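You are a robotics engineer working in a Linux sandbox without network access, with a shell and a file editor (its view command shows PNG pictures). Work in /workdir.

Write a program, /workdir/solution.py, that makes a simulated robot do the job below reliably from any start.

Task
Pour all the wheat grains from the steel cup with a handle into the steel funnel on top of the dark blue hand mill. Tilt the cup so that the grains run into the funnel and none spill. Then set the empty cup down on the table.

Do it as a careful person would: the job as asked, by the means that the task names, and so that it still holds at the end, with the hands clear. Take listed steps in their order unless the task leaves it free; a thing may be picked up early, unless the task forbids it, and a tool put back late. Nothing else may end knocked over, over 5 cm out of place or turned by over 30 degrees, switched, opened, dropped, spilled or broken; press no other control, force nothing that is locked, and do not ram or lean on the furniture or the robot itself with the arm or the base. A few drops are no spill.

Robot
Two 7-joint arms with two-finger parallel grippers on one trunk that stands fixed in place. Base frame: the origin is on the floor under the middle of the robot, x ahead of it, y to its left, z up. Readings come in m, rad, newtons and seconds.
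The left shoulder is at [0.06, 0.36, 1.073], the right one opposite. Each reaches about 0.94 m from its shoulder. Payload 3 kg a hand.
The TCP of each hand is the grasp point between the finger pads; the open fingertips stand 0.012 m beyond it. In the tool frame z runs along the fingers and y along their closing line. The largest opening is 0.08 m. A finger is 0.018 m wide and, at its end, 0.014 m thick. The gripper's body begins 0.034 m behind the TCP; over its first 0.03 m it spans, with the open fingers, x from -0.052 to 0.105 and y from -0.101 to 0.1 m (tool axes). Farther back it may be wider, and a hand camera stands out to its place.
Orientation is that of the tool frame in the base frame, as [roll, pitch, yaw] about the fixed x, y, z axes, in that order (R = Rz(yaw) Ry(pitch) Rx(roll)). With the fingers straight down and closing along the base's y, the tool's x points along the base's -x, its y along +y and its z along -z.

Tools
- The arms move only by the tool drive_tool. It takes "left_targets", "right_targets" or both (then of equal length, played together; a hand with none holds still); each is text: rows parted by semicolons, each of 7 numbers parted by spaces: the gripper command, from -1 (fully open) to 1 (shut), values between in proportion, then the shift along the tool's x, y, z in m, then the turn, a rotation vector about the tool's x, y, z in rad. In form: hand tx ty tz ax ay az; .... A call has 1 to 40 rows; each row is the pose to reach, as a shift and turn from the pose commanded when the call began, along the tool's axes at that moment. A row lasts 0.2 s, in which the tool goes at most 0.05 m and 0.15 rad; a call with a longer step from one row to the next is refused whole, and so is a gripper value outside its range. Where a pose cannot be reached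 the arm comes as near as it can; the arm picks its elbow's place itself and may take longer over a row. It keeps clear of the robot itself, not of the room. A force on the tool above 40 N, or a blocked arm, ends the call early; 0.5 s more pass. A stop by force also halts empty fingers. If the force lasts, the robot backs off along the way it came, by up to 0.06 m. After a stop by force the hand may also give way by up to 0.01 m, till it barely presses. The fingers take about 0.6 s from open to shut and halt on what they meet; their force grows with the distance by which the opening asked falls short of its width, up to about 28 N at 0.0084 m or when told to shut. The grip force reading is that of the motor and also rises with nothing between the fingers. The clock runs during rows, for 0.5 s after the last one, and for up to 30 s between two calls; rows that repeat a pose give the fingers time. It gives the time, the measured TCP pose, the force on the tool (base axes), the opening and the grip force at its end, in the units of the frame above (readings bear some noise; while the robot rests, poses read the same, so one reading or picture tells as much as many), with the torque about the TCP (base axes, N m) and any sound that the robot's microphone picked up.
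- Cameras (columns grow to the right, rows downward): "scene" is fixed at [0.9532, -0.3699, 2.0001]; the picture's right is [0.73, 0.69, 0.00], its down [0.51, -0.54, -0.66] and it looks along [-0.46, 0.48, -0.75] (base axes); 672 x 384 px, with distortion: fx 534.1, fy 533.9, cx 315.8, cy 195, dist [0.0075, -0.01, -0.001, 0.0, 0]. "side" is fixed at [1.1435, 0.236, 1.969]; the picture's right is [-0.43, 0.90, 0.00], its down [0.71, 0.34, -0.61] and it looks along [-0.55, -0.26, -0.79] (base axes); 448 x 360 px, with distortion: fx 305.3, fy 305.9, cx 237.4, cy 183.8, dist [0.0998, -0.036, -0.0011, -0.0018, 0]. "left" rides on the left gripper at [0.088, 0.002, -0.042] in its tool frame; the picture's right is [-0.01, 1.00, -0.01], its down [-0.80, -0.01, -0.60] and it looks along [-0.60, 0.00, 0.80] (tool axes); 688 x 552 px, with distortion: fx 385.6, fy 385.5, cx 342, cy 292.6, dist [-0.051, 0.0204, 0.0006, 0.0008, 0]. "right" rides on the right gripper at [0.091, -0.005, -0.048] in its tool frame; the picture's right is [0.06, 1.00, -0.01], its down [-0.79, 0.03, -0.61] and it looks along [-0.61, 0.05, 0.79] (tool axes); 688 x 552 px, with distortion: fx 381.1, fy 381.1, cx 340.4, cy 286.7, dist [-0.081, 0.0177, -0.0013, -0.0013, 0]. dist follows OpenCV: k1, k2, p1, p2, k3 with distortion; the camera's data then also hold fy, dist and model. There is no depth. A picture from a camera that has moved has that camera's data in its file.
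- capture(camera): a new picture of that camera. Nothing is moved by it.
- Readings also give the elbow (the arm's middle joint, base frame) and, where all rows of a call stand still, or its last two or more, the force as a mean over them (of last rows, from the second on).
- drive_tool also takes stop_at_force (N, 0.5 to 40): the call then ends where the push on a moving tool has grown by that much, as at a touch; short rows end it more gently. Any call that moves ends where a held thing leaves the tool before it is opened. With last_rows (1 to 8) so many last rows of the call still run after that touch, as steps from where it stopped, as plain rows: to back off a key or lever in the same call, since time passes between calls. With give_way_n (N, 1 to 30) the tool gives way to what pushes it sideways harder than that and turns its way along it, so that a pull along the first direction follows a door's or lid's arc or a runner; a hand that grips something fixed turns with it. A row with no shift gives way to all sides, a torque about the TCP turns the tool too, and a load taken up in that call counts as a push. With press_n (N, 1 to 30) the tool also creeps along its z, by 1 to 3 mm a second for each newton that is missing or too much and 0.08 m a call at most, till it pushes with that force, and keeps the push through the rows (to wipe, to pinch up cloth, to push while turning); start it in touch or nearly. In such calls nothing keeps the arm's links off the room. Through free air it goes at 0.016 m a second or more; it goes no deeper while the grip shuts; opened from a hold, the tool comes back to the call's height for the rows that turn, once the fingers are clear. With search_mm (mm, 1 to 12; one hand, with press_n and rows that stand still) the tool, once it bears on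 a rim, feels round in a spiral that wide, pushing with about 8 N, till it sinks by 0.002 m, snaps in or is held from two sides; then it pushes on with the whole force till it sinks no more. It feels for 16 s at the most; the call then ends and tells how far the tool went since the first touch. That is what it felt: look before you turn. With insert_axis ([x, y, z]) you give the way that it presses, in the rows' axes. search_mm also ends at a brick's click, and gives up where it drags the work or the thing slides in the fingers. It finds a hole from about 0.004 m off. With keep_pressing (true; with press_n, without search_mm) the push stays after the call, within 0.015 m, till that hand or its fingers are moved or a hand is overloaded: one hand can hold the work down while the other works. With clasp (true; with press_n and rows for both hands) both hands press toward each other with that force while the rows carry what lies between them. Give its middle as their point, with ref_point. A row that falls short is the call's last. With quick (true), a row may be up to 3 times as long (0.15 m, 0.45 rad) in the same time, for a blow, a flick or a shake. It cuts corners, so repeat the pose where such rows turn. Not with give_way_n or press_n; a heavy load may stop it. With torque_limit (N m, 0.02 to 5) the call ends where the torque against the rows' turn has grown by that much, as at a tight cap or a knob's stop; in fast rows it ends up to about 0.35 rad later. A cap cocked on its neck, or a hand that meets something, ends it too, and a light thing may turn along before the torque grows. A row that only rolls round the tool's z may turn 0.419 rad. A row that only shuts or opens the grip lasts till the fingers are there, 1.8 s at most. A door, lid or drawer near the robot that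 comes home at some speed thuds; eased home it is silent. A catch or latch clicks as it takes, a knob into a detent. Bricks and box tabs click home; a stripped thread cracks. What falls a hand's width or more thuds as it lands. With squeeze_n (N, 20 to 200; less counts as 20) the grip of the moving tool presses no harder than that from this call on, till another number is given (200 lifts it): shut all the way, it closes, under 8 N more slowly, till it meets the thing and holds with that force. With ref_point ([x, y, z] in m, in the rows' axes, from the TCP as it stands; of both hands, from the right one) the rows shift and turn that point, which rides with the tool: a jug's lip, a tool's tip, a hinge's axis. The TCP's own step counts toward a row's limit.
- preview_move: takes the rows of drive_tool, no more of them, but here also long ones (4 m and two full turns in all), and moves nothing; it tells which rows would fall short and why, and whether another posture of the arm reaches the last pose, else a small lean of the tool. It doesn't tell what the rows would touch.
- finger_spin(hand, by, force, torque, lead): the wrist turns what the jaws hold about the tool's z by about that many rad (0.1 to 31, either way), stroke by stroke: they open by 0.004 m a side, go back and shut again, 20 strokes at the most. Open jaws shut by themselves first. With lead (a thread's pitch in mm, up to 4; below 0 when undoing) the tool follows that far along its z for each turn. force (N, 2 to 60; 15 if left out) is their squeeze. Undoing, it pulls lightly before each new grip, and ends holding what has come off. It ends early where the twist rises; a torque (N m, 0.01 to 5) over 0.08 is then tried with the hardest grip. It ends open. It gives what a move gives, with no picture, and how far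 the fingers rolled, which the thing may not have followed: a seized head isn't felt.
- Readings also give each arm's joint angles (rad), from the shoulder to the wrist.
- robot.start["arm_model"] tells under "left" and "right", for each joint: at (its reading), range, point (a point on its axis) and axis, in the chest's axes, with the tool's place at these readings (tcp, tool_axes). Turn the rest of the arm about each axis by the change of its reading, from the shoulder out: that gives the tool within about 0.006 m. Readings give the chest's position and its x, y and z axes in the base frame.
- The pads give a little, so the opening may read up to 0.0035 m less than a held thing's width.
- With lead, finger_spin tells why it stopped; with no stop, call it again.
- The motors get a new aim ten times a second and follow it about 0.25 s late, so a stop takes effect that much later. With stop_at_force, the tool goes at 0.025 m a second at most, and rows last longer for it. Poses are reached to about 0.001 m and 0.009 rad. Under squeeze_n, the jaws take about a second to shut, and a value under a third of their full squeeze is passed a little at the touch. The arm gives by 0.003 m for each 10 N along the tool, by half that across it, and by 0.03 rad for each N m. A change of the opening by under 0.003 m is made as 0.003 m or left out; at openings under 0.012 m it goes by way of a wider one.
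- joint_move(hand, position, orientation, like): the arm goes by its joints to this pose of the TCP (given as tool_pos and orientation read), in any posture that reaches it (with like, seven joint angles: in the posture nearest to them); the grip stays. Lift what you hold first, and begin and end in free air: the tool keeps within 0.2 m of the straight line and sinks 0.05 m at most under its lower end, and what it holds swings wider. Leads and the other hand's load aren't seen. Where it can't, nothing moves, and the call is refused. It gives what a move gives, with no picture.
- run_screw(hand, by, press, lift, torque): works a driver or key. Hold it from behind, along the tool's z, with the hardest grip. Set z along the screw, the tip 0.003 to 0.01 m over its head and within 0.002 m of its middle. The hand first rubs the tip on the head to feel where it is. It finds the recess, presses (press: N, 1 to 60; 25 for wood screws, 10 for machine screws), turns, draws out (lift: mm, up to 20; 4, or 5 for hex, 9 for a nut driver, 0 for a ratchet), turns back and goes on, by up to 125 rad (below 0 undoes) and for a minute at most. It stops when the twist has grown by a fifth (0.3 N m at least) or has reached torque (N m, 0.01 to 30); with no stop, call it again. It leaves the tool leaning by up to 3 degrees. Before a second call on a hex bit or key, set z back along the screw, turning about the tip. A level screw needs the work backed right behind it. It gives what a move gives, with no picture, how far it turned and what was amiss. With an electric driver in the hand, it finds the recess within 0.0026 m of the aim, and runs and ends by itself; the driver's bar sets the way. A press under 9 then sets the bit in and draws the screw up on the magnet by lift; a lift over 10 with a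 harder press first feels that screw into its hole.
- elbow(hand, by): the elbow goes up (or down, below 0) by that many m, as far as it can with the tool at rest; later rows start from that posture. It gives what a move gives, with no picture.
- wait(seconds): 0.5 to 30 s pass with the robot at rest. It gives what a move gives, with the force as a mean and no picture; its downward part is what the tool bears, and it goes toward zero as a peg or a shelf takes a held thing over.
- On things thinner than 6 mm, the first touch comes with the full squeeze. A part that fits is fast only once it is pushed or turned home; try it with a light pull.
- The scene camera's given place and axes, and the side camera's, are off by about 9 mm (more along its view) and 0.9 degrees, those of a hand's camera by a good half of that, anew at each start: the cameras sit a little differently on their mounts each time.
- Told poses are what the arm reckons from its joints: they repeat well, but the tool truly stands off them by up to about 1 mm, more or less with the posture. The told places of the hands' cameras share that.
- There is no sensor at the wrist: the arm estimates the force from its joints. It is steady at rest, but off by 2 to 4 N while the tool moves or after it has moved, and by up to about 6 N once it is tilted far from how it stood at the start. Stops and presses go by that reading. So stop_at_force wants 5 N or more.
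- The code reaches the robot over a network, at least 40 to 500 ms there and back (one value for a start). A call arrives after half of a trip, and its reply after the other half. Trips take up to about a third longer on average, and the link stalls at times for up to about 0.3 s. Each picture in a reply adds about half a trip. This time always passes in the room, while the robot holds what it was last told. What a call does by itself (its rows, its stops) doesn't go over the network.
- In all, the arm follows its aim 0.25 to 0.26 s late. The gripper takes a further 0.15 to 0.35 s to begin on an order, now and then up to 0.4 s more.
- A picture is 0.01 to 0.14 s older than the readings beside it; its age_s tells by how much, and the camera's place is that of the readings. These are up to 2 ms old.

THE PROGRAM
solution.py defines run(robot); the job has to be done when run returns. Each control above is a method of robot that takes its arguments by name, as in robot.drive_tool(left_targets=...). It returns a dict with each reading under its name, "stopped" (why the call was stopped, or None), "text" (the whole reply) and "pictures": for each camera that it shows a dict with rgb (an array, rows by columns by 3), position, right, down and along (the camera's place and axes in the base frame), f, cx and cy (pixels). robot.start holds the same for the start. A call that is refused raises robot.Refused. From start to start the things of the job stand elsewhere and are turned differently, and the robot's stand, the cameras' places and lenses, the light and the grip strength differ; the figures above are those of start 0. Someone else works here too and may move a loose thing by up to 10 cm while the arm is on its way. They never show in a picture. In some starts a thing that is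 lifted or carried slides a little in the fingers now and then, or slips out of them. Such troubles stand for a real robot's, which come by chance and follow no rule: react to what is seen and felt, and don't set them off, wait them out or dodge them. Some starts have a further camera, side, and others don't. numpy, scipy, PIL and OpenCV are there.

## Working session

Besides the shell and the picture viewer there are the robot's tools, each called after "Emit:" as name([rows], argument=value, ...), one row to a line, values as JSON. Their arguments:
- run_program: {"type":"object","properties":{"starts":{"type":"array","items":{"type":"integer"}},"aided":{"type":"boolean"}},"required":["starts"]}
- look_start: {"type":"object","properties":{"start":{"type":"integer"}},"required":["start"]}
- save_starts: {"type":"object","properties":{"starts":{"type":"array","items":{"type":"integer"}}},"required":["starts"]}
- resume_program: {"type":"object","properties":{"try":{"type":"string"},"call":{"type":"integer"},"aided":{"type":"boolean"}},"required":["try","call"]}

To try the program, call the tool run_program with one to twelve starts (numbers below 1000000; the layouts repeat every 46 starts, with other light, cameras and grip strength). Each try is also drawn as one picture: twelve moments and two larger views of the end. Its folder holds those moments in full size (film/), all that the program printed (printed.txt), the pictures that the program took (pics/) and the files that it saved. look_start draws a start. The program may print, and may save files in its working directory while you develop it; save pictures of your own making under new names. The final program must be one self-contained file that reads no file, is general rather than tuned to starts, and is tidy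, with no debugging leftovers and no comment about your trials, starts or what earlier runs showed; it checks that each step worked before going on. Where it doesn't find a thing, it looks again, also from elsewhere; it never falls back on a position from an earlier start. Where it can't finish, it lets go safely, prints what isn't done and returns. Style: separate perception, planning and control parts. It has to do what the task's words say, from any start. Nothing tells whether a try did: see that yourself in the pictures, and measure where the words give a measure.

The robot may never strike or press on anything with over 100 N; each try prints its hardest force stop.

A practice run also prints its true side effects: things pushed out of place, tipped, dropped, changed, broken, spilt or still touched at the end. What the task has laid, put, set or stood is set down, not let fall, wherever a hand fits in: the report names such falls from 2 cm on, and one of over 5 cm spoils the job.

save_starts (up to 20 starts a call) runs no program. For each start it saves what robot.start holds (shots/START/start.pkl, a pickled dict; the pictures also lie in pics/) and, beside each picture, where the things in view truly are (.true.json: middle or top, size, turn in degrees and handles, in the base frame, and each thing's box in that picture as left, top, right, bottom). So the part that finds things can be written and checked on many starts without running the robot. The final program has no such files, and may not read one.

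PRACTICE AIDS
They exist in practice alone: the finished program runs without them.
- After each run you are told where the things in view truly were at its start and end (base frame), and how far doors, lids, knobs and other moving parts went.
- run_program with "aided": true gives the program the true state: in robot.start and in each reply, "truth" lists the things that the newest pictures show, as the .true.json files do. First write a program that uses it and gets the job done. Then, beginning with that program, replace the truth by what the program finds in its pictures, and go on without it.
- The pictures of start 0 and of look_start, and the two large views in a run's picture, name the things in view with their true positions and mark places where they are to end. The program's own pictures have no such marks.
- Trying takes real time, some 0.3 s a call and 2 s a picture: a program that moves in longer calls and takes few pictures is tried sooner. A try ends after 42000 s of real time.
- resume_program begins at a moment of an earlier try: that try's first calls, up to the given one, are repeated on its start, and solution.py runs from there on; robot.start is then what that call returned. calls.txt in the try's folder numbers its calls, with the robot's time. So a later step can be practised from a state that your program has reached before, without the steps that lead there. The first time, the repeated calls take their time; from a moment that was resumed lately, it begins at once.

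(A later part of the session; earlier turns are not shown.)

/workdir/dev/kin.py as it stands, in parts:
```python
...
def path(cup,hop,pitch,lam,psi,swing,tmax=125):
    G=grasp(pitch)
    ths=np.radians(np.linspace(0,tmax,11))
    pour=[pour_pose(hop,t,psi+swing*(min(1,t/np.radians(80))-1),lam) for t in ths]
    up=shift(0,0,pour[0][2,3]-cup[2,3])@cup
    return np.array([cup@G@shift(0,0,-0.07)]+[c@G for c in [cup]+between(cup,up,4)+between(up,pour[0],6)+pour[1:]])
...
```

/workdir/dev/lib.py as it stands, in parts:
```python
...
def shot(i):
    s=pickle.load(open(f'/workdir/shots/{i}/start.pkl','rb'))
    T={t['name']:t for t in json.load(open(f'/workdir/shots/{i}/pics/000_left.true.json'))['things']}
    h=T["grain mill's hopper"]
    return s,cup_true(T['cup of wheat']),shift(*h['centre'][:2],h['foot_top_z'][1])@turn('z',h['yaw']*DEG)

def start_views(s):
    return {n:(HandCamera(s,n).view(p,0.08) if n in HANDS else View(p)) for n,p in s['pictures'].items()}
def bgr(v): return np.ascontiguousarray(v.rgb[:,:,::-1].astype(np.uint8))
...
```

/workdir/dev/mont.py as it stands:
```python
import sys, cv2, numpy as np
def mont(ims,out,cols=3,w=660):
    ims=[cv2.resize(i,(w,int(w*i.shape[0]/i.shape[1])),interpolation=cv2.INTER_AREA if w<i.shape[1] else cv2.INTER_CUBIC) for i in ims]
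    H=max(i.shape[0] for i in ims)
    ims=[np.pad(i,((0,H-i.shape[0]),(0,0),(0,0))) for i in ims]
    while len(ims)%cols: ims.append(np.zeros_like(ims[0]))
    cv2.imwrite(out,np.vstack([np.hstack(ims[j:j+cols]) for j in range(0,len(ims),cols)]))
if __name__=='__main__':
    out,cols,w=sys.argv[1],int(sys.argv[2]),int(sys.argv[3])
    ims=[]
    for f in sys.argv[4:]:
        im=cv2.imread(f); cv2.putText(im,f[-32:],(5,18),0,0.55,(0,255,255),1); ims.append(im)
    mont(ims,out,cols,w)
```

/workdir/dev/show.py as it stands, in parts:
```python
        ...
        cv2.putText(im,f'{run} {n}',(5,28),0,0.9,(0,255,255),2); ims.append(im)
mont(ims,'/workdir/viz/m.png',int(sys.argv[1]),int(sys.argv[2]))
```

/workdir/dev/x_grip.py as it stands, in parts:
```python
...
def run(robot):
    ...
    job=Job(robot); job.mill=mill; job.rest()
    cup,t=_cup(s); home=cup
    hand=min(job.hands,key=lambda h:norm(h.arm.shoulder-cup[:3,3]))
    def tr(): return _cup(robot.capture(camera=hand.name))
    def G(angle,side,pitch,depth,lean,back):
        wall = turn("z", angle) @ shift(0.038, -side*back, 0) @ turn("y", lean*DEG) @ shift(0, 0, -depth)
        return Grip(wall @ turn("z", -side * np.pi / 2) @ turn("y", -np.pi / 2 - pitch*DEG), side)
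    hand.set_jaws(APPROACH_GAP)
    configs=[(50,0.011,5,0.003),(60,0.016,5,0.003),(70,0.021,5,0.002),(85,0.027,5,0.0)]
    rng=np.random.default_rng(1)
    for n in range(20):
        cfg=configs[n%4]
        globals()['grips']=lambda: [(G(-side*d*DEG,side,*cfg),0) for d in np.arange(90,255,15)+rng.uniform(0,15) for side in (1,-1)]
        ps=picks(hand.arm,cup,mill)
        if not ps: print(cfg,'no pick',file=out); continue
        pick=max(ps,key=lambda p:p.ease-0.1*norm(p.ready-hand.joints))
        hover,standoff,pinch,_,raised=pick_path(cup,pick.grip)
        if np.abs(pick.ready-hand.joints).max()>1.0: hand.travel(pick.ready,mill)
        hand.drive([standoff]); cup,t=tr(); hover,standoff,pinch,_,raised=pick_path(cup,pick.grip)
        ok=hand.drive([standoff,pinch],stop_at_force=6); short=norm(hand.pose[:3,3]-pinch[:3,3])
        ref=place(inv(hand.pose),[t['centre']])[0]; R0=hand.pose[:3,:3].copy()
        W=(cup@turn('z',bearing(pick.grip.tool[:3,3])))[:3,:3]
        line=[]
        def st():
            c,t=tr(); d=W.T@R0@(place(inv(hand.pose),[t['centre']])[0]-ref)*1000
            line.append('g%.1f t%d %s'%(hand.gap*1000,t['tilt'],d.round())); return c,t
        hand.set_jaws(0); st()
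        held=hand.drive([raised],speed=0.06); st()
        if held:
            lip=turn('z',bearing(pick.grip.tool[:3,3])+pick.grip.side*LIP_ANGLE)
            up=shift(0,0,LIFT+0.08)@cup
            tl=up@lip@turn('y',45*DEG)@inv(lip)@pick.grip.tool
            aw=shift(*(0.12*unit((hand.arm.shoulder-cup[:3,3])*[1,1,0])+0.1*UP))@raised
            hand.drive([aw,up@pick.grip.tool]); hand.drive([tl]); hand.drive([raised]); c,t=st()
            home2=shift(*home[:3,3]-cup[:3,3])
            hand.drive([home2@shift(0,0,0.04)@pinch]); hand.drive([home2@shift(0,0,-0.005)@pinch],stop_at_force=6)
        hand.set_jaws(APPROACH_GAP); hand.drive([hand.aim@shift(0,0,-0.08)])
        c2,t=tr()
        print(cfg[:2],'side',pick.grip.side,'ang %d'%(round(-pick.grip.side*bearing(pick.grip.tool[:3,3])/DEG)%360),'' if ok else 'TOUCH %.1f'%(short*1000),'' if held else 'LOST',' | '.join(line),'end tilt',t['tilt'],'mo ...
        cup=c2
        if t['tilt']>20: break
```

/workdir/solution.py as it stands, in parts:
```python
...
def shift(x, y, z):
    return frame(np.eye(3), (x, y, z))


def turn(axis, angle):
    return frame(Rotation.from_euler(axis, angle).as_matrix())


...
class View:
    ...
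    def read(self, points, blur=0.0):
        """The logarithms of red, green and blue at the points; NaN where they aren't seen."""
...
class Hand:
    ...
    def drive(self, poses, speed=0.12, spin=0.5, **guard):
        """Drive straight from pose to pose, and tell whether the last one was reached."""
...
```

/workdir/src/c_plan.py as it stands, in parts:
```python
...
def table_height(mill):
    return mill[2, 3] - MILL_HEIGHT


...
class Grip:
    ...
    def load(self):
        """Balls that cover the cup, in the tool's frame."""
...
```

```bash
cd /workdir && for s in 1 16 24 27 2; do echo == $s; cat runs/010_start$s/res.txt; done
```

```text
== 1
(50, 0.011) side 1 ang 252   g6.5 t0 [ 2. -1. -1.] | g6.5 t1 [ 3. -1. -1.] | g6.5 t1 [ 2. -1. -0.] end tilt 0 moved 2
(60, 0.016) side 1 ang 259  LOST g6.0 t0 [ 2. -2.  1.] | g0.0 t68 [ 72. -25. -99.] end tilt 85 moved 109
== 16
(50, 0.011) side 1 ang 252   g6.3 t0 [ 2. -1. -0.] | g6.3 t0 [ 1. -0. -0.] | g6.3 t0 [ 2. -1. -2.] end tilt 0 moved 2
(60, 0.016) side 1 ang 259   g5.7 t0 [ 2. -2. -0.] | g5.1 t13 [  2.   6. -19.] | g5.1 t13 [  2.   7. -19.] end tilt 0 moved 19
(70, 0.021) side 1 ang 245   g5.1 t0 [ 0. -1. -0.] | g5.1 t0 [-0. -0. -0.] | g4.2 t1 [-0. -0. -1.] end tilt 0 moved 18
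(85, 0.027) side 1 ang 224   g4.8 t0 [ 1. -1. -0.] | g3.0 t1 [  3.  -4. -17.] | g3.0 t2 [  3.  -3. -17.] end tilt 0 moved 1
(50, 0.011) side 1 ang 249   g6.0 t0 [ 2. -2. -0.] | g2.7 t7 [ -5.   8. -16.] | g2.4 t7 [ -5.   8. -19.] end tilt 0 moved 9
(60, 0.016) side 1 ang 236   g3.0 t0 [ 2. -1. -0.] | g3.0 t4 [ 1.  0. -2.] | g3.0 t5 [ 1.  0. -3.] end tilt 0 moved 6
(70, 0.021) side 1 ang 241   g4.2 t1 [ 2. -1. -0.] | g4.2 t1 [ 2. -1. -0.] | g3.3 t1 [ 1.  0. -1.] end tilt 0 moved 5
(85, 0.027) side 1 ang 231   g3.0 t0 [ 2. -2.  0.] | g3.0 t5 [ 1. -0. -7.] | g3.0 t5 [ 1. -1. -8.] end tilt 0 moved 6
(50, 0.011) side 1 ang 253   g6.3 t0 [ 2. -1. -0.] | g6.3 t1 [ 2. -1. -1.] | g6.3 t1 [ 2. -1. -1.] end tilt 0 moved 7
(60, 0.016) side 1 ang 245   g5.4 t0 [ 1. -2. -1.] | g5.4 t1 [ 2. -2. -1.] | g5.4 t1 [ 1. -2. -1.] end tilt 0 moved 2
(70, 0.021) side 1 ang 254   g6.0 t0 [ 1. -2. -0.] | g5.7 t10 [ -1.   4. -12.] | g5.7 t15 [ -0.   6. -15.] end tilt 0 moved 19
(85, 0.027) side 1 ang 233   g3.0 t0 [ 2. -0. -0.] | g3.0 t0 [ 2. -0.  0.] | g3.0 t0 [ 2. -0. -1.] end tilt 0 moved 18
(50, 0.011) side 1 ang 250   g6.0 t0 [ 1. -1. -1.] | g6.0 t1 [ 1. -0. -1.] | g6.0 t0 [ 2. -1. -1.] end tilt 0 moved 1
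(60, 0.016) side 1 ang 257   g6.3 t0 [ 2. -0. -0.] | g5.7 t14 [ -0.  11. -23.] | g5.4 t14 [ -3.  12. -22.] end tilt 0 moved 22
(70, 0.021) side 1 ang 248   g5.7 t0 [ 1. -1. -1.] | g3.3 t6 [ -5.   6. -15.] | g3.0 t6 [ -5.   6. -15.] end tilt 0 moved 12
(85, 0.027) side 1 ang 217   g5.7 t0 [ 0.  0. -0.] | g5.7 t0 [-0.  0. -1.] | g5.7 t0 [ 0. -0. -1.] end tilt 0 moved 9
(50, 0.011) side 1 ang 247   g5.4 t1 [ 2. -1. -1.] | g5.4 t1 [ 2. -1. -0.] | g5.4 t1 [ 2. -1. -1.] end tilt 0 moved 3
(60, 0.016) side 1 ang 251   g6.3 t0 [ 2. -2. -1.] | g6.0 t10 [ -0.   5. -13.] | g6.0 t10 [ -0.   5. -14.] end tilt 0 moved 14
(70, 0.021) side 1 ang 246   g5.4 t0 [-0. -1.  1.] | g5.4 t0 [ 0. -1.  0.] | g5.4 t0 [ 0. -1.  1.] end tilt 0 moved 13
(85, 0.027) side 1 ang 229   g3.6 t0 [ 1. -1. -1.] | g3.6 t1 [ 1. -2. -2.] | g3.0 t2 [ 2. -3. -1.] end tilt 0 moved 1
== 24
(50, 0.011) side -1 ang 252   g6.4 t1 [ 2.  2. -0.] | g6.1 t4 [ -1.  -1. -11.] | g3.5 t5 [ -5.  -6. -12.] end tilt 0 moved 10
(60, 0.016) side -1 ang 244   g5.8 t1 [ 2.  3. -0.] | g5.8 t1 [3. 3. 0.] | g5.8 t1 [ 2.  3. -0.] end tilt 0 moved 11
(70, 0.021) side -1 ang 245   g5.8 t0 [ 2.  2. -0.] | g5.8 t0 [1. 2. 0.] | g5.8 t1 [ 2.  1. -1.] end tilt 0 moved 2
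(85, 0.027) side -1 ang 254   g5.8 t0 [2. 0. 0.] | g5.8 t1 [ 2. -0. -0.] | g5.4 t3 [ 2. -0. -2.] end tilt 0 moved 5
(50, 0.011) side -1 ang 249   g6.4 t0 [ 2.  2. -1.] | g6.4 t1 [ 2.  2. -1.] | g6.4 t1 [ 3.  2. -0.] end tilt 0 moved 5
(60, 0.016) side -1 ang 251   g6.4 t0 [ 2.  2. -0.] | g6.4 t0 [ 2.  2. -0.] | g6.4 t0 [2. 2. 0.] end tilt 0 moved 1
(70, 0.021) side -1 ang 256   g6.1 t0 [ 2.  1. -0.] | g6.1 t0 [ 3.  1. -0.] | g6.1 t1 [ 3.  1. -1.] end tilt 0 moved 1
(85, 0.027) side -1 ang 246   g5.8 t0 [ 1.  1. -0.] | g5.8 t1 [ 1.  1. -1.] | g5.4 t0 [ 1.  1. -1.] end tilt 0 moved 2
(50, 0.011) side -1 ang 238   g3.8 t1 [ 3.  2. -1.] | g3.8 t1 [3. 2. 0.] | g3.8 t1 [ 3.  3. -1.] end tilt 0 moved 2
(60, 0.016) side -1 ang 245   g5.4 t0 [ 3.  1. -1.] | g5.4 t1 [ 4.  2. -1.] | g5.4 t1 [ 3.  1. -1.] end tilt 0 moved 1
(70, 0.021) side -1 ang 254   g6.1 t0 [ 3.  2. -0.] | g6.1 t0 [ 3.  2. -0.] | g5.8 t3 [ 3.  0. -2.] end tilt 0 moved 3
(85, 0.027) side -1 ang 248   g5.8 t0 [ 2.  1. -0.] | g5.8 t1 [ 2.  0. -0.] | g5.8 t1 [ 3.  0. -1.] end tilt 0 moved 3
(50, 0.011) side -1 ang 250   g6.4 t0 [ 1.  2. -0.] | g6.4 t1 [ 2.  1. -0.] | g6.4 t1 [ 2.  1. -0.] end tilt 0 moved 1
(60, 0.016) side -1 ang 257   g6.4 t0 [2. 2. 0.] | g6.4 t0 [ 2.  2. -0.] | g6.1 t2 [ 3.  1. -3.] end tilt 0 moved 0
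(70, 0.021) side -1 ang 248   g6.1 t0 [ 1.  2. -0.] | g4.8 t9 [ -1.  -5. -11.] | g4.8 t9 [ -2.  -4. -11.] end tilt 0 moved 10
(85, 0.027) side -1 ang 247   g5.4 t0 [-0. -1.  0.] | g2.9 t6 [ -4.  -8. -10.] | g2.9 t6 [ -5.  -8. -10.] end tilt 0 moved 5
(50, 0.011) side -1 ang 232   g4.8 t0 [ 1.  1. -0.] | g4.8 t0 [ 2.  1. -0.] | g3.8 t2 [ 4.  2. -3.] end tilt 0 moved 11
(60, 0.016) side -1 ang 251   g6.4 t0 [ 2.  1. -0.] | g6.1 t7 [  1.  -3. -12.] | g6.1 t8 [ -0.  -4. -11.] end tilt 0 moved 10
(70, 0.021) side -1 ang 246   g5.8 t0 [ 1.  1. -1.] | g5.8 t0 [ 2.  1. -1.] | g5.8 t2 [ 1.  1. -1.] end tilt 0 moved 8
(85, 0.027) side -1 ang 244   g5.4 t0 [0. 0. 0.] | g5.4 t0 [0. 1. 0.] | g5.4 t0 [ 0.  1. -0.] end tilt 0 moved 5
== 27
(50, 0.011) side 1 ang 132   g3.9 t0 [ 1. -2. -0.] | g3.9 t0 [ 1. -2. -1.] | g3.4 t1 [ 2. -0. -2.] end tilt 0 moved 5
(60, 0.016) side 1 ang 139   g5.6 t0 [-0. -2. -0.] | g4.5 t11 [  1. -10. -20.] | g2.5 t7 [  1.  -3. -22.] end tilt 0 moved 11
(70, 0.021) side 1 ang 125   g3.4 t0 [ 0. -1. -0.] | g3.3 t2 [ 0. -2. -2.] | g2.9 t2 [-0. -1. -0.] end tilt 0 moved 16
(85, 0.027) side 1 ang 119   g3.9 t0 [-0. -3. -0.] | g3.7 t1 [-0. -2. -1.] | g3.7 t1 [-0. -2. -1.] end tilt 0 moved 1
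(50, 0.011) side 1 ang 144   g6.5 t0 [ 1. -1. -0.] | g6.5 t1 [ 2. -2. -0.] | g6.5 t1 [ 1. -2. -0.] end tilt 0 moved 0
(60, 0.016) side 1 ang 146   g6.5 t0 [ 0. -2. -1.] | g6.5 t1 [ 1. -2. -0.] | g6.5 t1 [ 1. -3. -1.] end tilt 0 moved 1
(70, 0.021) side 1 ang 136   g4.6 t0 [ 1. -0.  0.] | g4.6 t0 [ 1. -1.  0.] | g4.6 t0 [ 1. -1. -1.] end tilt 0 moved 0
(85, 0.027) side 1 ang 126   g2.9 t0 [ 0. -0. -0.] | g2.9 t0 [ 1.  0. -1.] | g2.9 t0 [ 1. -0. -0.] end tilt 0 moved 1
(50, 0.011) side 1 ang 133   g4.3 t0 [-0. -2. -0.] | g3.4 t1 [ 2. -1. -1.] | g3.4 t1 [ 1. -1. -2.] end tilt 0 moved 1
(60, 0.016) side 1 ang 140   g6.0 t0 [ 1. -3. -1.] | g6.0 t1 [ 1. -2. -1.] | g6.0 t1 [ 1. -3. -1.] end tilt 0 moved 1
(70, 0.021) side 1 ang 134   g5.0 t0 [ 1. -2.  0.] | g4.3 t8 [ 1. -5. -9.] | g2.9 t4 [  2.  -1. -10.] end tilt 0 moved 4
(85, 0.027) side 1 ang 128   g2.9 t0 [2. 2. 0.] | g2.9 t3 [ 1.  0. -8.] | g2.9 t3 [ 2.  0. -8.] end tilt 0 moved 4
(50, 0.011) side 1 ang 130   g3.4 t0 [ 1. -0. -0.] | g3.4 t0 [ 1. -1. -0.] | g3.2 t2 [ 1.  1. -3.] end tilt 0 moved 6
(60, 0.016) side 1 ang 137   g5.3 t0 [-0. -2. -0.] | g5.3 t1 [-0. -2. -1.] | g4.2 t1 [ 1. -1. -1.] end tilt 0 moved 3
(70, 0.021) side 1 ang 128   g3.2 t0 [ 1. -1. -0.] | g2.9 t0 [ 1. -0. -0.] | g2.9 t1 [-0.  0. -0.] end tilt 0 moved 0
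(85, 0.027) side 1 ang 127   g2.9 t0 [ 1.  1. -0.] | g2.9 t0 [ 1.  1. -1.] | g2.9 t0 [ 1.  0. -1.] end tilt 0 moved 1
(50, 0.011) side 1 ang 142  LOST g6.1 t0 [ 1. -2. -0.] | g0.0 t39 [  84.   -7. -100.] end tilt 85 moved 40
== 2
(50, 0.011) side -1 ang 252  LOST g6.6 t0 [ 3.  2. -0.] | g0.0 t4 [ 46. -12. -86.] end tilt 0 moved 54
(60, 0.016) side -1 ang 244   g5.3 t2 [2. 1. 1.] | g5.3 t1 [ 3.  2. -1.] | g3.8 t1 [ 1.  2. -2.] end tilt 0 moved 51
(70, 0.021) side -1 ang 245   g5.9 t1 [ 3.  2. -1.] | g5.6 t1 [ 3.  2. -0.] | g5.6 t1 [ 3.  2. -1.] end tilt 0 moved 1
(85, 0.027) side -1 ang 254   g5.9 t0 [ 1. -0. -1.] | g5.6 t1 [ 2.  0. -1.] | g3.2 t7 [ 7.  0. -6.] end tilt 0 moved 7
(50, 0.011) side -1 ang 234   g3.5 t1 [ 2.  2. -0.] | g3.5 t1 [ 3.  1. -1.] | g3.2 t5 [ 2.  0. -2.] end tilt 0 moved 6
(60, 0.016) side -1 ang 236   g3.5 t1 [ 2.  1. -0.] | g3.5 t2 [ 2.  2. -2.] | g2.8 t8 [ 2. -2. -4.] end tilt 0 moved 1
(70, 0.021) side -1 ang 241   g4.9 t1 [ 2.  2. -0.] | g4.9 t1 [ 3.  2. -1.] | g4.9 t1 [ 3.  3. -1.] end tilt 0 moved 7
(85, 0.027) side -1 ang 246   g5.6 t0 [ 1. -0. -0.] | g5.6 t0 [1. 0. 0.] | g5.6 t1 [ 1. -0. -1.] end tilt 0 moved 1
(50, 0.011) side -1 ang 223  LOST g6.3 t0 [ 4.  2. -1.] | g0.0 t0 [  61.  -17. -100.] end tilt 0 moved 59
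(60, 0.016) side -1 ang 245   g5.6 t1 [3. 2. 1.] | g2.8 t12 [ -2.  -8. -10.] | g2.8 t12 [ -2.  -8. -10.] end tilt 0 moved 50
(70, 0.021) side -1 ang 239   g4.6 t1 [ 2.  3. -0.] | g2.8 t9 [ -2.  -4. -10.] | g2.8 t9 [ -1.  -5. -10.] end tilt 0 moved 8
(85, 0.027) side -1 ang 248   g5.6 t0 [ 2.  1. -0.] | g5.6 t0 [ 1.  0. -0.] | g5.6 t1 [ 1. -0. -0.] end tilt 0 moved 11
(50, 0.011) side -1 ang 220   g6.6 t1 [ 2.  3. -0.] | g6.6 t0 [ 2.  2. -0.] | g6.6 t1 [ 2.  3. -0.] end tilt 0 moved 1
(60, 0.016) side -1 ang 227   g5.6 t0 [ 3.  2. -0.] | g5.6 t1 [ 4.  2. -1.] | g5.6 t1 [ 3.  2. -2.] end tilt 0 moved 3
(70, 0.021) side -1 ang 233   g3.8 t0 [ 2.  1. -0.] | g3.5 t3 [ 3.  2. -2.] | g2.8 t4 [ 2.  0. -2.] end tilt 0 moved 4
(85, 0.027) side -1 ang 247   g5.6 t0 [ 1. -1. -0.] | g5.6 t1 [ 2. -0. -1.] | g5.6 t1 [ 1. -1. -0.] end tilt 0 moved 1
(50, 0.011) side -1 ang 217   g6.6 t1 [ 3.  3. -0.] | g6.6 t0 [ 3.  2. -0.] | g6.6 t0 [ 3.  2. -0.] end tilt 0 moved 2
(60, 0.016) side -1 ang 236   g3.8 t1 [ 4.  3. -1.] | g3.8 t1 [ 4.  3. -0.] | g3.5 t2 [ 3.  3. -1.] end tilt 0 moved 1
(70, 0.021) side -1 ang 246   g5.9 t0 [ 3.  2. -0.] | g5.9 t1 [ 3.  1. -0.] | g5.9 t1 [3. 2. 0.] end tilt 0 moved 2
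(85, 0.027) side -1 ang 244   g5.3 t0 [ 2. -0. -0.] | g3.2 t8 [ -2.  -7. -11.] | g3.2 t8 [ -3.  -7. -11.] end tilt 0 moved 16
```

```bash
cd /workdir && python3 - <<'EOF'
s=open('dev/x_grip.py').read()
s=s.replace("shift(0.038, -side*back, 0)","shift(0.0368, -side*back, 0)")
s=s.replace("configs=[(50,0.011,5,0.003),(60,0.016,5,0.003),(70,0.021,5,0.002),(85,0.027,5,0.0)]","configs=[(60,0.018,5,0.001),(70,0.023,5,0.001),(54,0.0145,5,0.001)]")
s=s.replace("range(20)","range(48)").replace("configs[n%4]","configs[n%3]").replace("np.arange(90,255,15)+rng.uniform(0,15)","np.arange(90,271,36)")
a=s.index("            lip=turn("); b=s.index("            home2=")
s=s[:a]+s[b:]
s=s.replace("shift(0,0,0.04)@pinch","shift(0,0,0.03)@pinch").replace("ok=hand.drive([standoff,pinch],stop_at_force=6)","hand.drive([standoff,pinch@shift(0,0,-0.01)]); ok=hand.drive([pinch],stop_at_force=6)")
open('dev/x_grip2.py','w').write(s)
EOF
cat src/[a-d]_*.py dev/x_grip2.py > solution.py && python3 -m py_compile solution.py
```

```text
(no output)
```

Emit:
run_program(starts=[1,16,24,27,2,48], aided=true)

```text
start 1: the program ran to its end; ended at 735 s after 629 calls; force stops 0; side effects: none; picture: runs/011_start1/film.png
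truly, at the start (base frame, m): cup of wheat middle [0.784, 0.361, 0.899], turned -145.0 degrees; grain mill's hopper middle [0.706, -0.183, 1.175], turned -6.0 degrees
truly, at the end (base frame, m): cup of wheat middle [0.781, 0.374, 0.899], turned 178.0 degrees; grain mill's hopper middle [0.706, -0.183, 1.175], turned -6.0 degrees; yellow bowl middle [0.964, 0.285, 0.892], turned -58.0 degrees; kitchen scale middle [0.589, 0.118, 0.866], turned -133.0 degrees; kitchen scale tare button middle [0.489, 0.136, 0.876], slid to -0.0 (shut 0.0, open 0.002)
truly, parts that move: kitchen scale tare button slides from 0 (shut) to 2 (open) mm: -0 at the start, -0 to -0 on the way, -0 at the end

start 16: the program ran to its end; ended at 746 s after 537 calls; force stops 0; side effects: wheat cup tipped; picture: runs/011_start16/film.png
truly, at the start (base frame, m): cup of wheat middle [0.597, 0.386, 0.895], turned -97.0 degrees; grain mill's hopper middle [0.643, -0.243, 1.17], turned -4.0 degrees
truly, at the end (base frame, m): cup of wheat middle [0.611, 0.316, 0.88], turned 163.0 degrees; grain mill's hopper middle [0.643, -0.243, 1.17], turned -4.0 degrees; yellow bowl middle [0.833, 0.184, 0.888], turned 27.0 degrees; kitchen scale middle [0.493, 0.058, 0.861], turned -134.0 degrees; kitchen scale tare button middle [0.393, 0.078, 0.871], slid to -0.0 (shut 0.0, open 0.002)
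truly, parts that move: kitchen scale tare button slides from 0 (shut) to 2 (open) mm: -0 at the start, -0 to -0 on the way, -0 at the end; table right north drawer slides from 0 (shut) to 288 (open) mm: 0 at the start, 0 to 0 on the way, 0 at the end

start 24: the program ran to its end; ended at 728 s after 631 calls; force stops 0; side effects: none; picture: runs/011_start24/film.png
truly, at the start (base frame, m): cup of wheat middle [0.694, 0.148, 0.901], turned -138.0 degrees; grain mill's hopper middle [0.686, -0.085, 1.176], turned 1.0 degrees
truly, at the end (base frame, m): cup of wheat middle [0.725, 0.145, 0.901], turned -55.0 degrees; grain mill's hopper middle [0.686, -0.085, 1.176], turned 1.0 degrees; kitchen scale middle [0.49, 0.149, 0.867], turned -136.0 degrees; grain mill crank middle [0.6, -0.087, 1.026], turned to 0.0 degrees (shut 0.0, open 360.0); yellow bowl middle [0.833, 0.3, 0.894], turned 53.0 degrees; grain mill crank grip middle [0.546, -0.089, 0.928], turned to 0.0 degrees (shut 0.0, open 360.0); kitchen scale tare button middle [0.391, 0.172, 0.877], slid to -0.0 (shut 0.0, open 0.002); burr screw middle [0.799, -0.083, 1.068], turned to 0.0 degrees (shut 0.0, open 90.0); table left south drawer middle [0.764, -0.098, 0.731], slid to 0.0 (shut 0.0, open 0.288)
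truly, parts that move: grain mill crank turns from 0 (shut) to 360 (open) degrees: 0 at the start, 0 to 0 on the way, 0 at the end; grain mill crank grip turns from 0 (shut) to 360 (open) degrees: 0 at the start, 0 to 0 on the way, 0 at the end; burr screw turns from 0 (shut) to 90 (open) degrees: 0 at the start, 0 to 0 on the way, 0 at the end; kitchen scale tare button slides from 0 (shut) to 2 (open) mm: -0 at the start, -0 to -0 on the way, -0 at the end; table left south drawer slides from 0 (shut) to 288 (open) mm: 0 at the start, 0 to 0 on the way, 0 at the end

start 27: the program ran to its end; ended at 734 s after 629 calls; force stops 0; side effects: none; picture: runs/011_start27/film.png
truly, at the start (base frame, m): cup of wheat middle [0.637, 0.286, 0.905], turned 104.0 degrees; grain mill's hopper middle [0.741, -0.16, 1.18], turned 4.0 degrees
truly, at the end (base frame, m): cup of wheat middle [0.652, 0.286, 0.905], turned 66.0 degrees; grain mill's hopper middle [0.741, -0.16, 1.18], turned 4.0 degrees; kitchen scale tare button middle [0.489, 0.241, 0.881], slid to -0.0 (shut 0.0, open 0.002); kitchen scale middle [0.489, 0.139, 0.871], turned 147.0 degrees; grain mill crank middle [0.655, -0.167, 1.03], turned to 0.0 degrees (shut 0.0, open 360.0); grain mill crank grip middle [0.601, -0.171, 0.932], turned to 0.0 degrees (shut 0.0, open 360.0); yellow bowl middle [1.003, 0.038, 0.898], turned 18.0 degrees; burr screw middle [0.853, -0.152, 1.072], turned to 0.0 degrees (shut 0.0, open 90.0)
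truly, parts that move: kitchen scale tare button slides from 0 (shut) to 2 (open) mm: -0 at the start, -0 to -0 on the way, -0 at the end; grain mill crank turns from 0 (shut) to 360 (open) degrees: 0 at the start, 0 to 0 on the way, 0 at the end; grain mill crank grip turns from 0 (shut) to 360 (open) degrees: 0 at the start, 0 to 0 on the way, 0 at the end; burr screw turns from 0 (shut) to 90 (open) degrees: 0 at the start, 0 to 0 on the way, 0 at the end; table right north drawer slides from 0 (shut) to 288 (open) mm: 0 at the start, 0 to 0 on the way, 0 at the end

start 2: the program ran to its end; ended at 707 s after 629 calls; force stops 0; side effects: none; picture: runs/011_start2/film.png
truly, at the start (base frame, m): cup of wheat middle [0.619, 0.157, 0.897], turned -86.0 degrees; grain mill's hopper middle [0.67, -0.148, 1.172], turned 1.0 degrees
truly, at the end (base frame, m): cup of wheat middle [0.641, 0.178, 0.897], turned -9.0 degrees; grain mill's hopper middle [0.67, -0.148, 1.172], turned 1.0 degrees; kitchen scale middle [0.438, 0.133, 0.863], turned 171.0 degrees; kitchen scale tare button middle [0.398, 0.227, 0.873], slid to -0.0 (shut 0.0, open 0.002); grain mill crank middle [0.584, -0.15, 1.022], turned to 0.0 degrees (shut 0.0, open 360.0); grain mill crank grip middle [0.531, -0.151, 0.924], turned to 0.0 degrees (shut 0.0, open 360.0); yellow bowl middle [0.878, 0.049, 0.89], turned -50.0 degrees; burr screw middle [0.783, -0.145, 1.064], turned to 0.0 degrees (shut 0.0, open 90.0)
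truly, parts that move: kitchen scale tare button slides from 0 (shut) to 2 (open) mm: -0 at the start, -0 to -0 on the way, -0 at the end; grain mill crank turns from 0 (shut) to 360 (open) degrees: 0 at the start, 0 to 0 on the way, 0 at the end; grain mill crank grip turns from 0 (shut) to 360 (open) degrees: 0 at the start, 0 to 0 on the way, 0 at the end; burr screw turns from 0 (shut) to 90 (open) degrees: 0 at the start, 0 to 0 on the way, 0 at the end

start 48: the program ran to its end; ended at 735 s after 629 calls; force stops 0; side effects: none; picture: runs/011_start48/film.png
truly, at the start (base frame, m): cup of wheat middle [0.619, 0.157, 0.897], turned -86.0 degrees; grain mill's hopper middle [0.67, -0.148, 1.172], turned 1.0 degrees
truly, at the end (base frame, m): cup of wheat middle [0.642, 0.175, 0.897], turned -28.0 degrees; grain mill's hopper middle [0.67, -0.148, 1.172], turned 1.0 degrees; kitchen scale middle [0.438, 0.133, 0.863], turned 171.0 degrees; kitchen scale tare button middle [0.398, 0.227, 0.873], slid to -0.0 (shut 0.0, open 0.002); grain mill crank middle [0.584, -0.15, 1.022], turned to 0.0 degrees (shut 0.0, open 360.0); grain mill crank grip middle [0.531, -0.151, 0.924], turned to 0.0 degrees (shut 0.0, open 360.0); yellow bowl middle [0.878, 0.049, 0.89], turned -50.0 degrees; burr screw middle [0.783, -0.145, 1.064], turned to 0.0 degrees (shut 0.0, open 90.0)
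truly, parts that move: kitchen scale tare button slides from 0 (shut) to 2 (open) mm: -0 at the start, -0 to -0 on the way, -0 at the end; grain mill crank turns from 0 (shut) to 360 (open) degrees: 0 at the start, 0 to 0 on the way, 0 at the end; grain mill crank grip turns from 0 (shut) to 360 (open) degrees: 0 at the start, 0 to 0 on the way, 0 at the end; burr screw turns from 0 (shut) to 90 (open) degrees: 0 at the start, 0 to 0 on the way, 0 at the end
```

```bash
cd /workdir && cat > dev/x_stat.py <<'EOF'
import re,sys,glob,collections,numpy as np
D=collections.defaultdict(list)
for f in sorted(glob.glob(f'/workdir/runs/{sys.argv[1]}_start*/res.txt')):
    for l in open(f):
        if 'no pick' in l: continue
        cfg=l[:l.index(')')+1]; m=re.findall(r'g([\d.]+) t(\d+) \[([^\]]*)\]',l)
        v=[(float(g),int(t),np.array(d.split(),float)) for g,t,d in m]
        D[cfg].append((f.split('/')[-2][9:],'LOST' in l,'TOUCH' in l,v,l))
for k,L in D.items():
    print(k,'n',len(L),'lost',sum(x[1] for x in L),'touch',sum(x[2] for x in L),'gap pct',np.percentile([x[3][0][0] for x in L],[5,50,90,100]))
    print('   slides',sorted([(int(-x[3][1][2][2]),x[3][1][1]) for x in L if x[3][1][2][2]<-4]))
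    for x in L:
        if x[1] or x[2]: print('      ',x[0],x[4].strip())
EOF
python3 dev/x_stat.py 011; head -12 runs/011_start24/res.txt
```

```text
(60, 0.018) n 94 lost 1 touch 0 gap pct [3.  3.4 3.5 3.7]
   slides [(5, 2), (5, 3), (5, 4), (5, 5), (5, 5), (6, 1), (6, 2), (6, 4), (6, 5), (6, 7), (6, 8), (7, 4), (7, 9), (7, 9), (8, 8), (9, 7), (9, 8), (9, 9), (9, 10), (10, 9), (10, 10), (11, 9), (11, 12), (12, 11), (13, 12), (14, 11), (14, 11), (19, 8), (83, 27)]
       1 (60, 0.018) side 1 ang 272  LOST g3.4 t0 [ 1. -1. -0.] | g0.0 t27 [ 43.  -2. -83.] end tilt 0 moved 53
(70, 0.023) n 94 lost 1 touch 0 gap pct [2.8 2.9 3.2 3.5]
   slides [(5, 3), (5, 5), (9, 9), (10, 8), (10, 8), (11, 9), (11, 11), (12, 9), (14, 3), (115, 55)]
       16 (70, 0.023) side 1 ang 272  LOST g3.0 t0 [-1.  0.  0.] | g0.0 t55 [  65.  -15. -115.] end tilt 85 moved 110
(54, 0.0145) n 93 lost 0 touch 0 gap pct [3.3 3.5 3.7 4.2]
   slides [(5, 1), (5, 1), (5, 2), (5, 8), (6, 2), (6, 2), (6, 2), (7, 2), (8, 9), (9, 6), (9, 9), (9, 9), (9, 11), (11, 10), (12, 3), (12, 12), (13, 10), (13, 11), (13, 12), (14, 11), (14, 11), (15, 10)]
(60, 0.018) side -1 ang 272   g3.5 t0 [-1. -1.  0.] | g2.9 t8 [-1. -6. -8.] end tilt 0 moved 12
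(70, 0.023) side -1 ang 272   g2.9 t0 [ 0.  0. -0.] | g2.9 t0 [ 0.  1. -1.] end tilt 0 moved 13
(54, 0.0145) side -1 ang 272   g3.5 t0 [ 1. -1. -0.] | g3.5 t0 [ 0. -0.  0.] end tilt 0 moved 1
(60, 0.018) side -1 ang 272   g3.2 t0 [ 0. -1. -0.] | g3.2 t0 [ 1. -1.  0.] end tilt 0 moved 1
(70, 0.023) side -1 ang 272   g2.9 t0 [ 0.  0. -0.] | g2.9 t0 [ 0.  0. -0.] end tilt 0 moved 1
(54, 0.0145) side -1 ang 272   g3.5 t0 [-0. -1. -0.] | g3.2 t3 [ 1. -3. -3.] end tilt 0 moved 6
(60, 0.018) side -1 ang 272   g3.5 t0 [-1. -0. -0.] | g3.5 t2 [ 0. -2. -2.] end tilt 0 moved 4
(70, 0.023) side -1 ang 272   g2.9 t0 [-0.  0. -0.] | g2.9 t1 [ 0. -0. -0.] end tilt 0 moved 2
(54, 0.0145) side -1 ang 272   g3.8 t0 [-0. -1. -0.] | g3.5 t2 [ 0. -2. -1.] end tilt 0 moved 2
(60, 0.018) side -1 ang 272   g3.5 t0 [ 0. -0.  0.] | g3.5 t0 [0. 1. 0.] end tilt 0 moved 2
(70, 0.023) side -1 ang 272   g2.9 t0 [ 0.  0. -0.] | g2.9 t0 [ 0. -0.  0.] end tilt 0 moved 1
(54, 0.0145) side -1 ang 272   g3.5 t0 [-2. -1. -0.] | g3.5 t1 [-1. -1. -1.] end tilt 0 moved 1
```

```bash
cd /workdir && sed -e "s/cfg=l\[:l.index(')')+1\]/cfg=re.search(r'ang \\\\d+',l).group()/" dev/x_stat.py > /tmp/s.py && python3 /tmp/s.py 011
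```

```text
ang 236 n 42 lost 0 touch 0 gap pct [2.805 3.4   3.5   3.9  ]
   slides [(9, 7), (9, 8), (9, 9), (9, 9), (9, 9), (9, 10), (9, 11), (10, 8), (10, 9), (11, 9), (14, 3)]
ang 272 n 113 lost 2 touch 0 gap pct [2.9 3.3 3.5 3.8]
   slides [(8, 8), (9, 9), (10, 8), (10, 10), (11, 9), (11, 10), (11, 11), (11, 12), (12, 9), (12, 11), (12, 12), (13, 10), (13, 11), (13, 12), (13, 12), (14, 11), (14, 11), (14, 11), (14, 11), (15, 10), (19, 8), (83, 27), (115, 55)]
       1 (60, 0.018) side 1 ang 272  LOST g3.4 t0 [ 1. -1. -0.] | g0.0 t27 [ 43.  -2. -83.] end tilt 0 moved 53
       16 (70, 0.023) side 1 ang 272  LOST g3.0 t0 [-1.  0.  0.] | g0.0 t55 [  65.  -15. -115.] end tilt 85 moved 110
ang 200 n 55 lost 0 touch 0 gap pct [2.9 3.3 3.5 3.8]
   slides [(5, 3), (5, 5), (5, 5), (5, 8), (6, 5), (6, 7), (6, 8), (7, 9), (7, 9), (8, 9), (12, 3)]
ang 164 n 23 lost 0 touch 0 gap pct [2.81 3.2  3.5  3.5 ]
   slides [(5, 4), (5, 5), (6, 2), (7, 4), (9, 6)]
ang 92 n 2 lost 0 touch 0 gap pct [2.92 3.1  3.26 3.3 ]
   slides [(6, 4)]
ang 128 n 46 lost 0 touch 0 gap pct [2.9 3.4 3.7 4.2]
   slides [(5, 1), (5, 1), (5, 2), (5, 2), (5, 3), (6, 1), (6, 2), (6, 2), (6, 2), (7, 2)]
```

```bash
cd /workdir && cat > /tmp/t.py <<'EOF'
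import sys; sys.path.insert(0,'/workdir/dev')
from lib import *
import collections
D=collections.defaultdict(list)
for i in range(34):
    s,cup,mill=shot(i); T={}
    for f in glob.glob(f'/workdir/shots/{i}/pics/*.true.json'):
        for t in json.load(open(f))['things']: T[t['name']]=t
    for n,t in T.items():
        if 'foot_top_z' in t: D[n].append((t['foot_top_z'][1]-table_height(mill),norm(np.array(t['centre'][:2])-cup[:2,3]),*t['size'][:2],*t['centre'][:2]))
np.set_printoptions(precision=3,suppress=True,linewidth=200)
for n,v in D.items(): print(n,len(v),np.min(v,0),np.max(v,0))
EOF
python3 /tmp/t.py
```

```text
cup of wheat 34 [ 0.085  0.023  0.127  0.076  0.372 -0.056] [0.086 0.024 0.127 0.076 0.864 0.533]
grain mill's hopper 34 [ 0.364  0.109  0.15   0.143  0.611 -0.345] [ 0.364  0.654  0.15   0.143  0.753 -0.068]
```

```bash
cd /workdir && cat > /tmp/t.py <<'EOF'
import sys; sys.path.insert(0,'/workdir/dev')
from lib import *
ims=[]
for i in range(0,34):
    if i in (2,5,7,9): continue
    s,cup,mill=shot(i); im=np.ascontiguousarray(s['pictures']['scene']['rgb'][:,:,::-1]); im=cv2.resize(im,(400,260)); cv2.putText(im,str(i),(5,28),0,0.9,(0,255,255),2); ims.append(im)
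mont(ims,'/workdir/viz/m.png',5,400)
EOF
python3 /tmp/t.py
```

```text
(no output)
```

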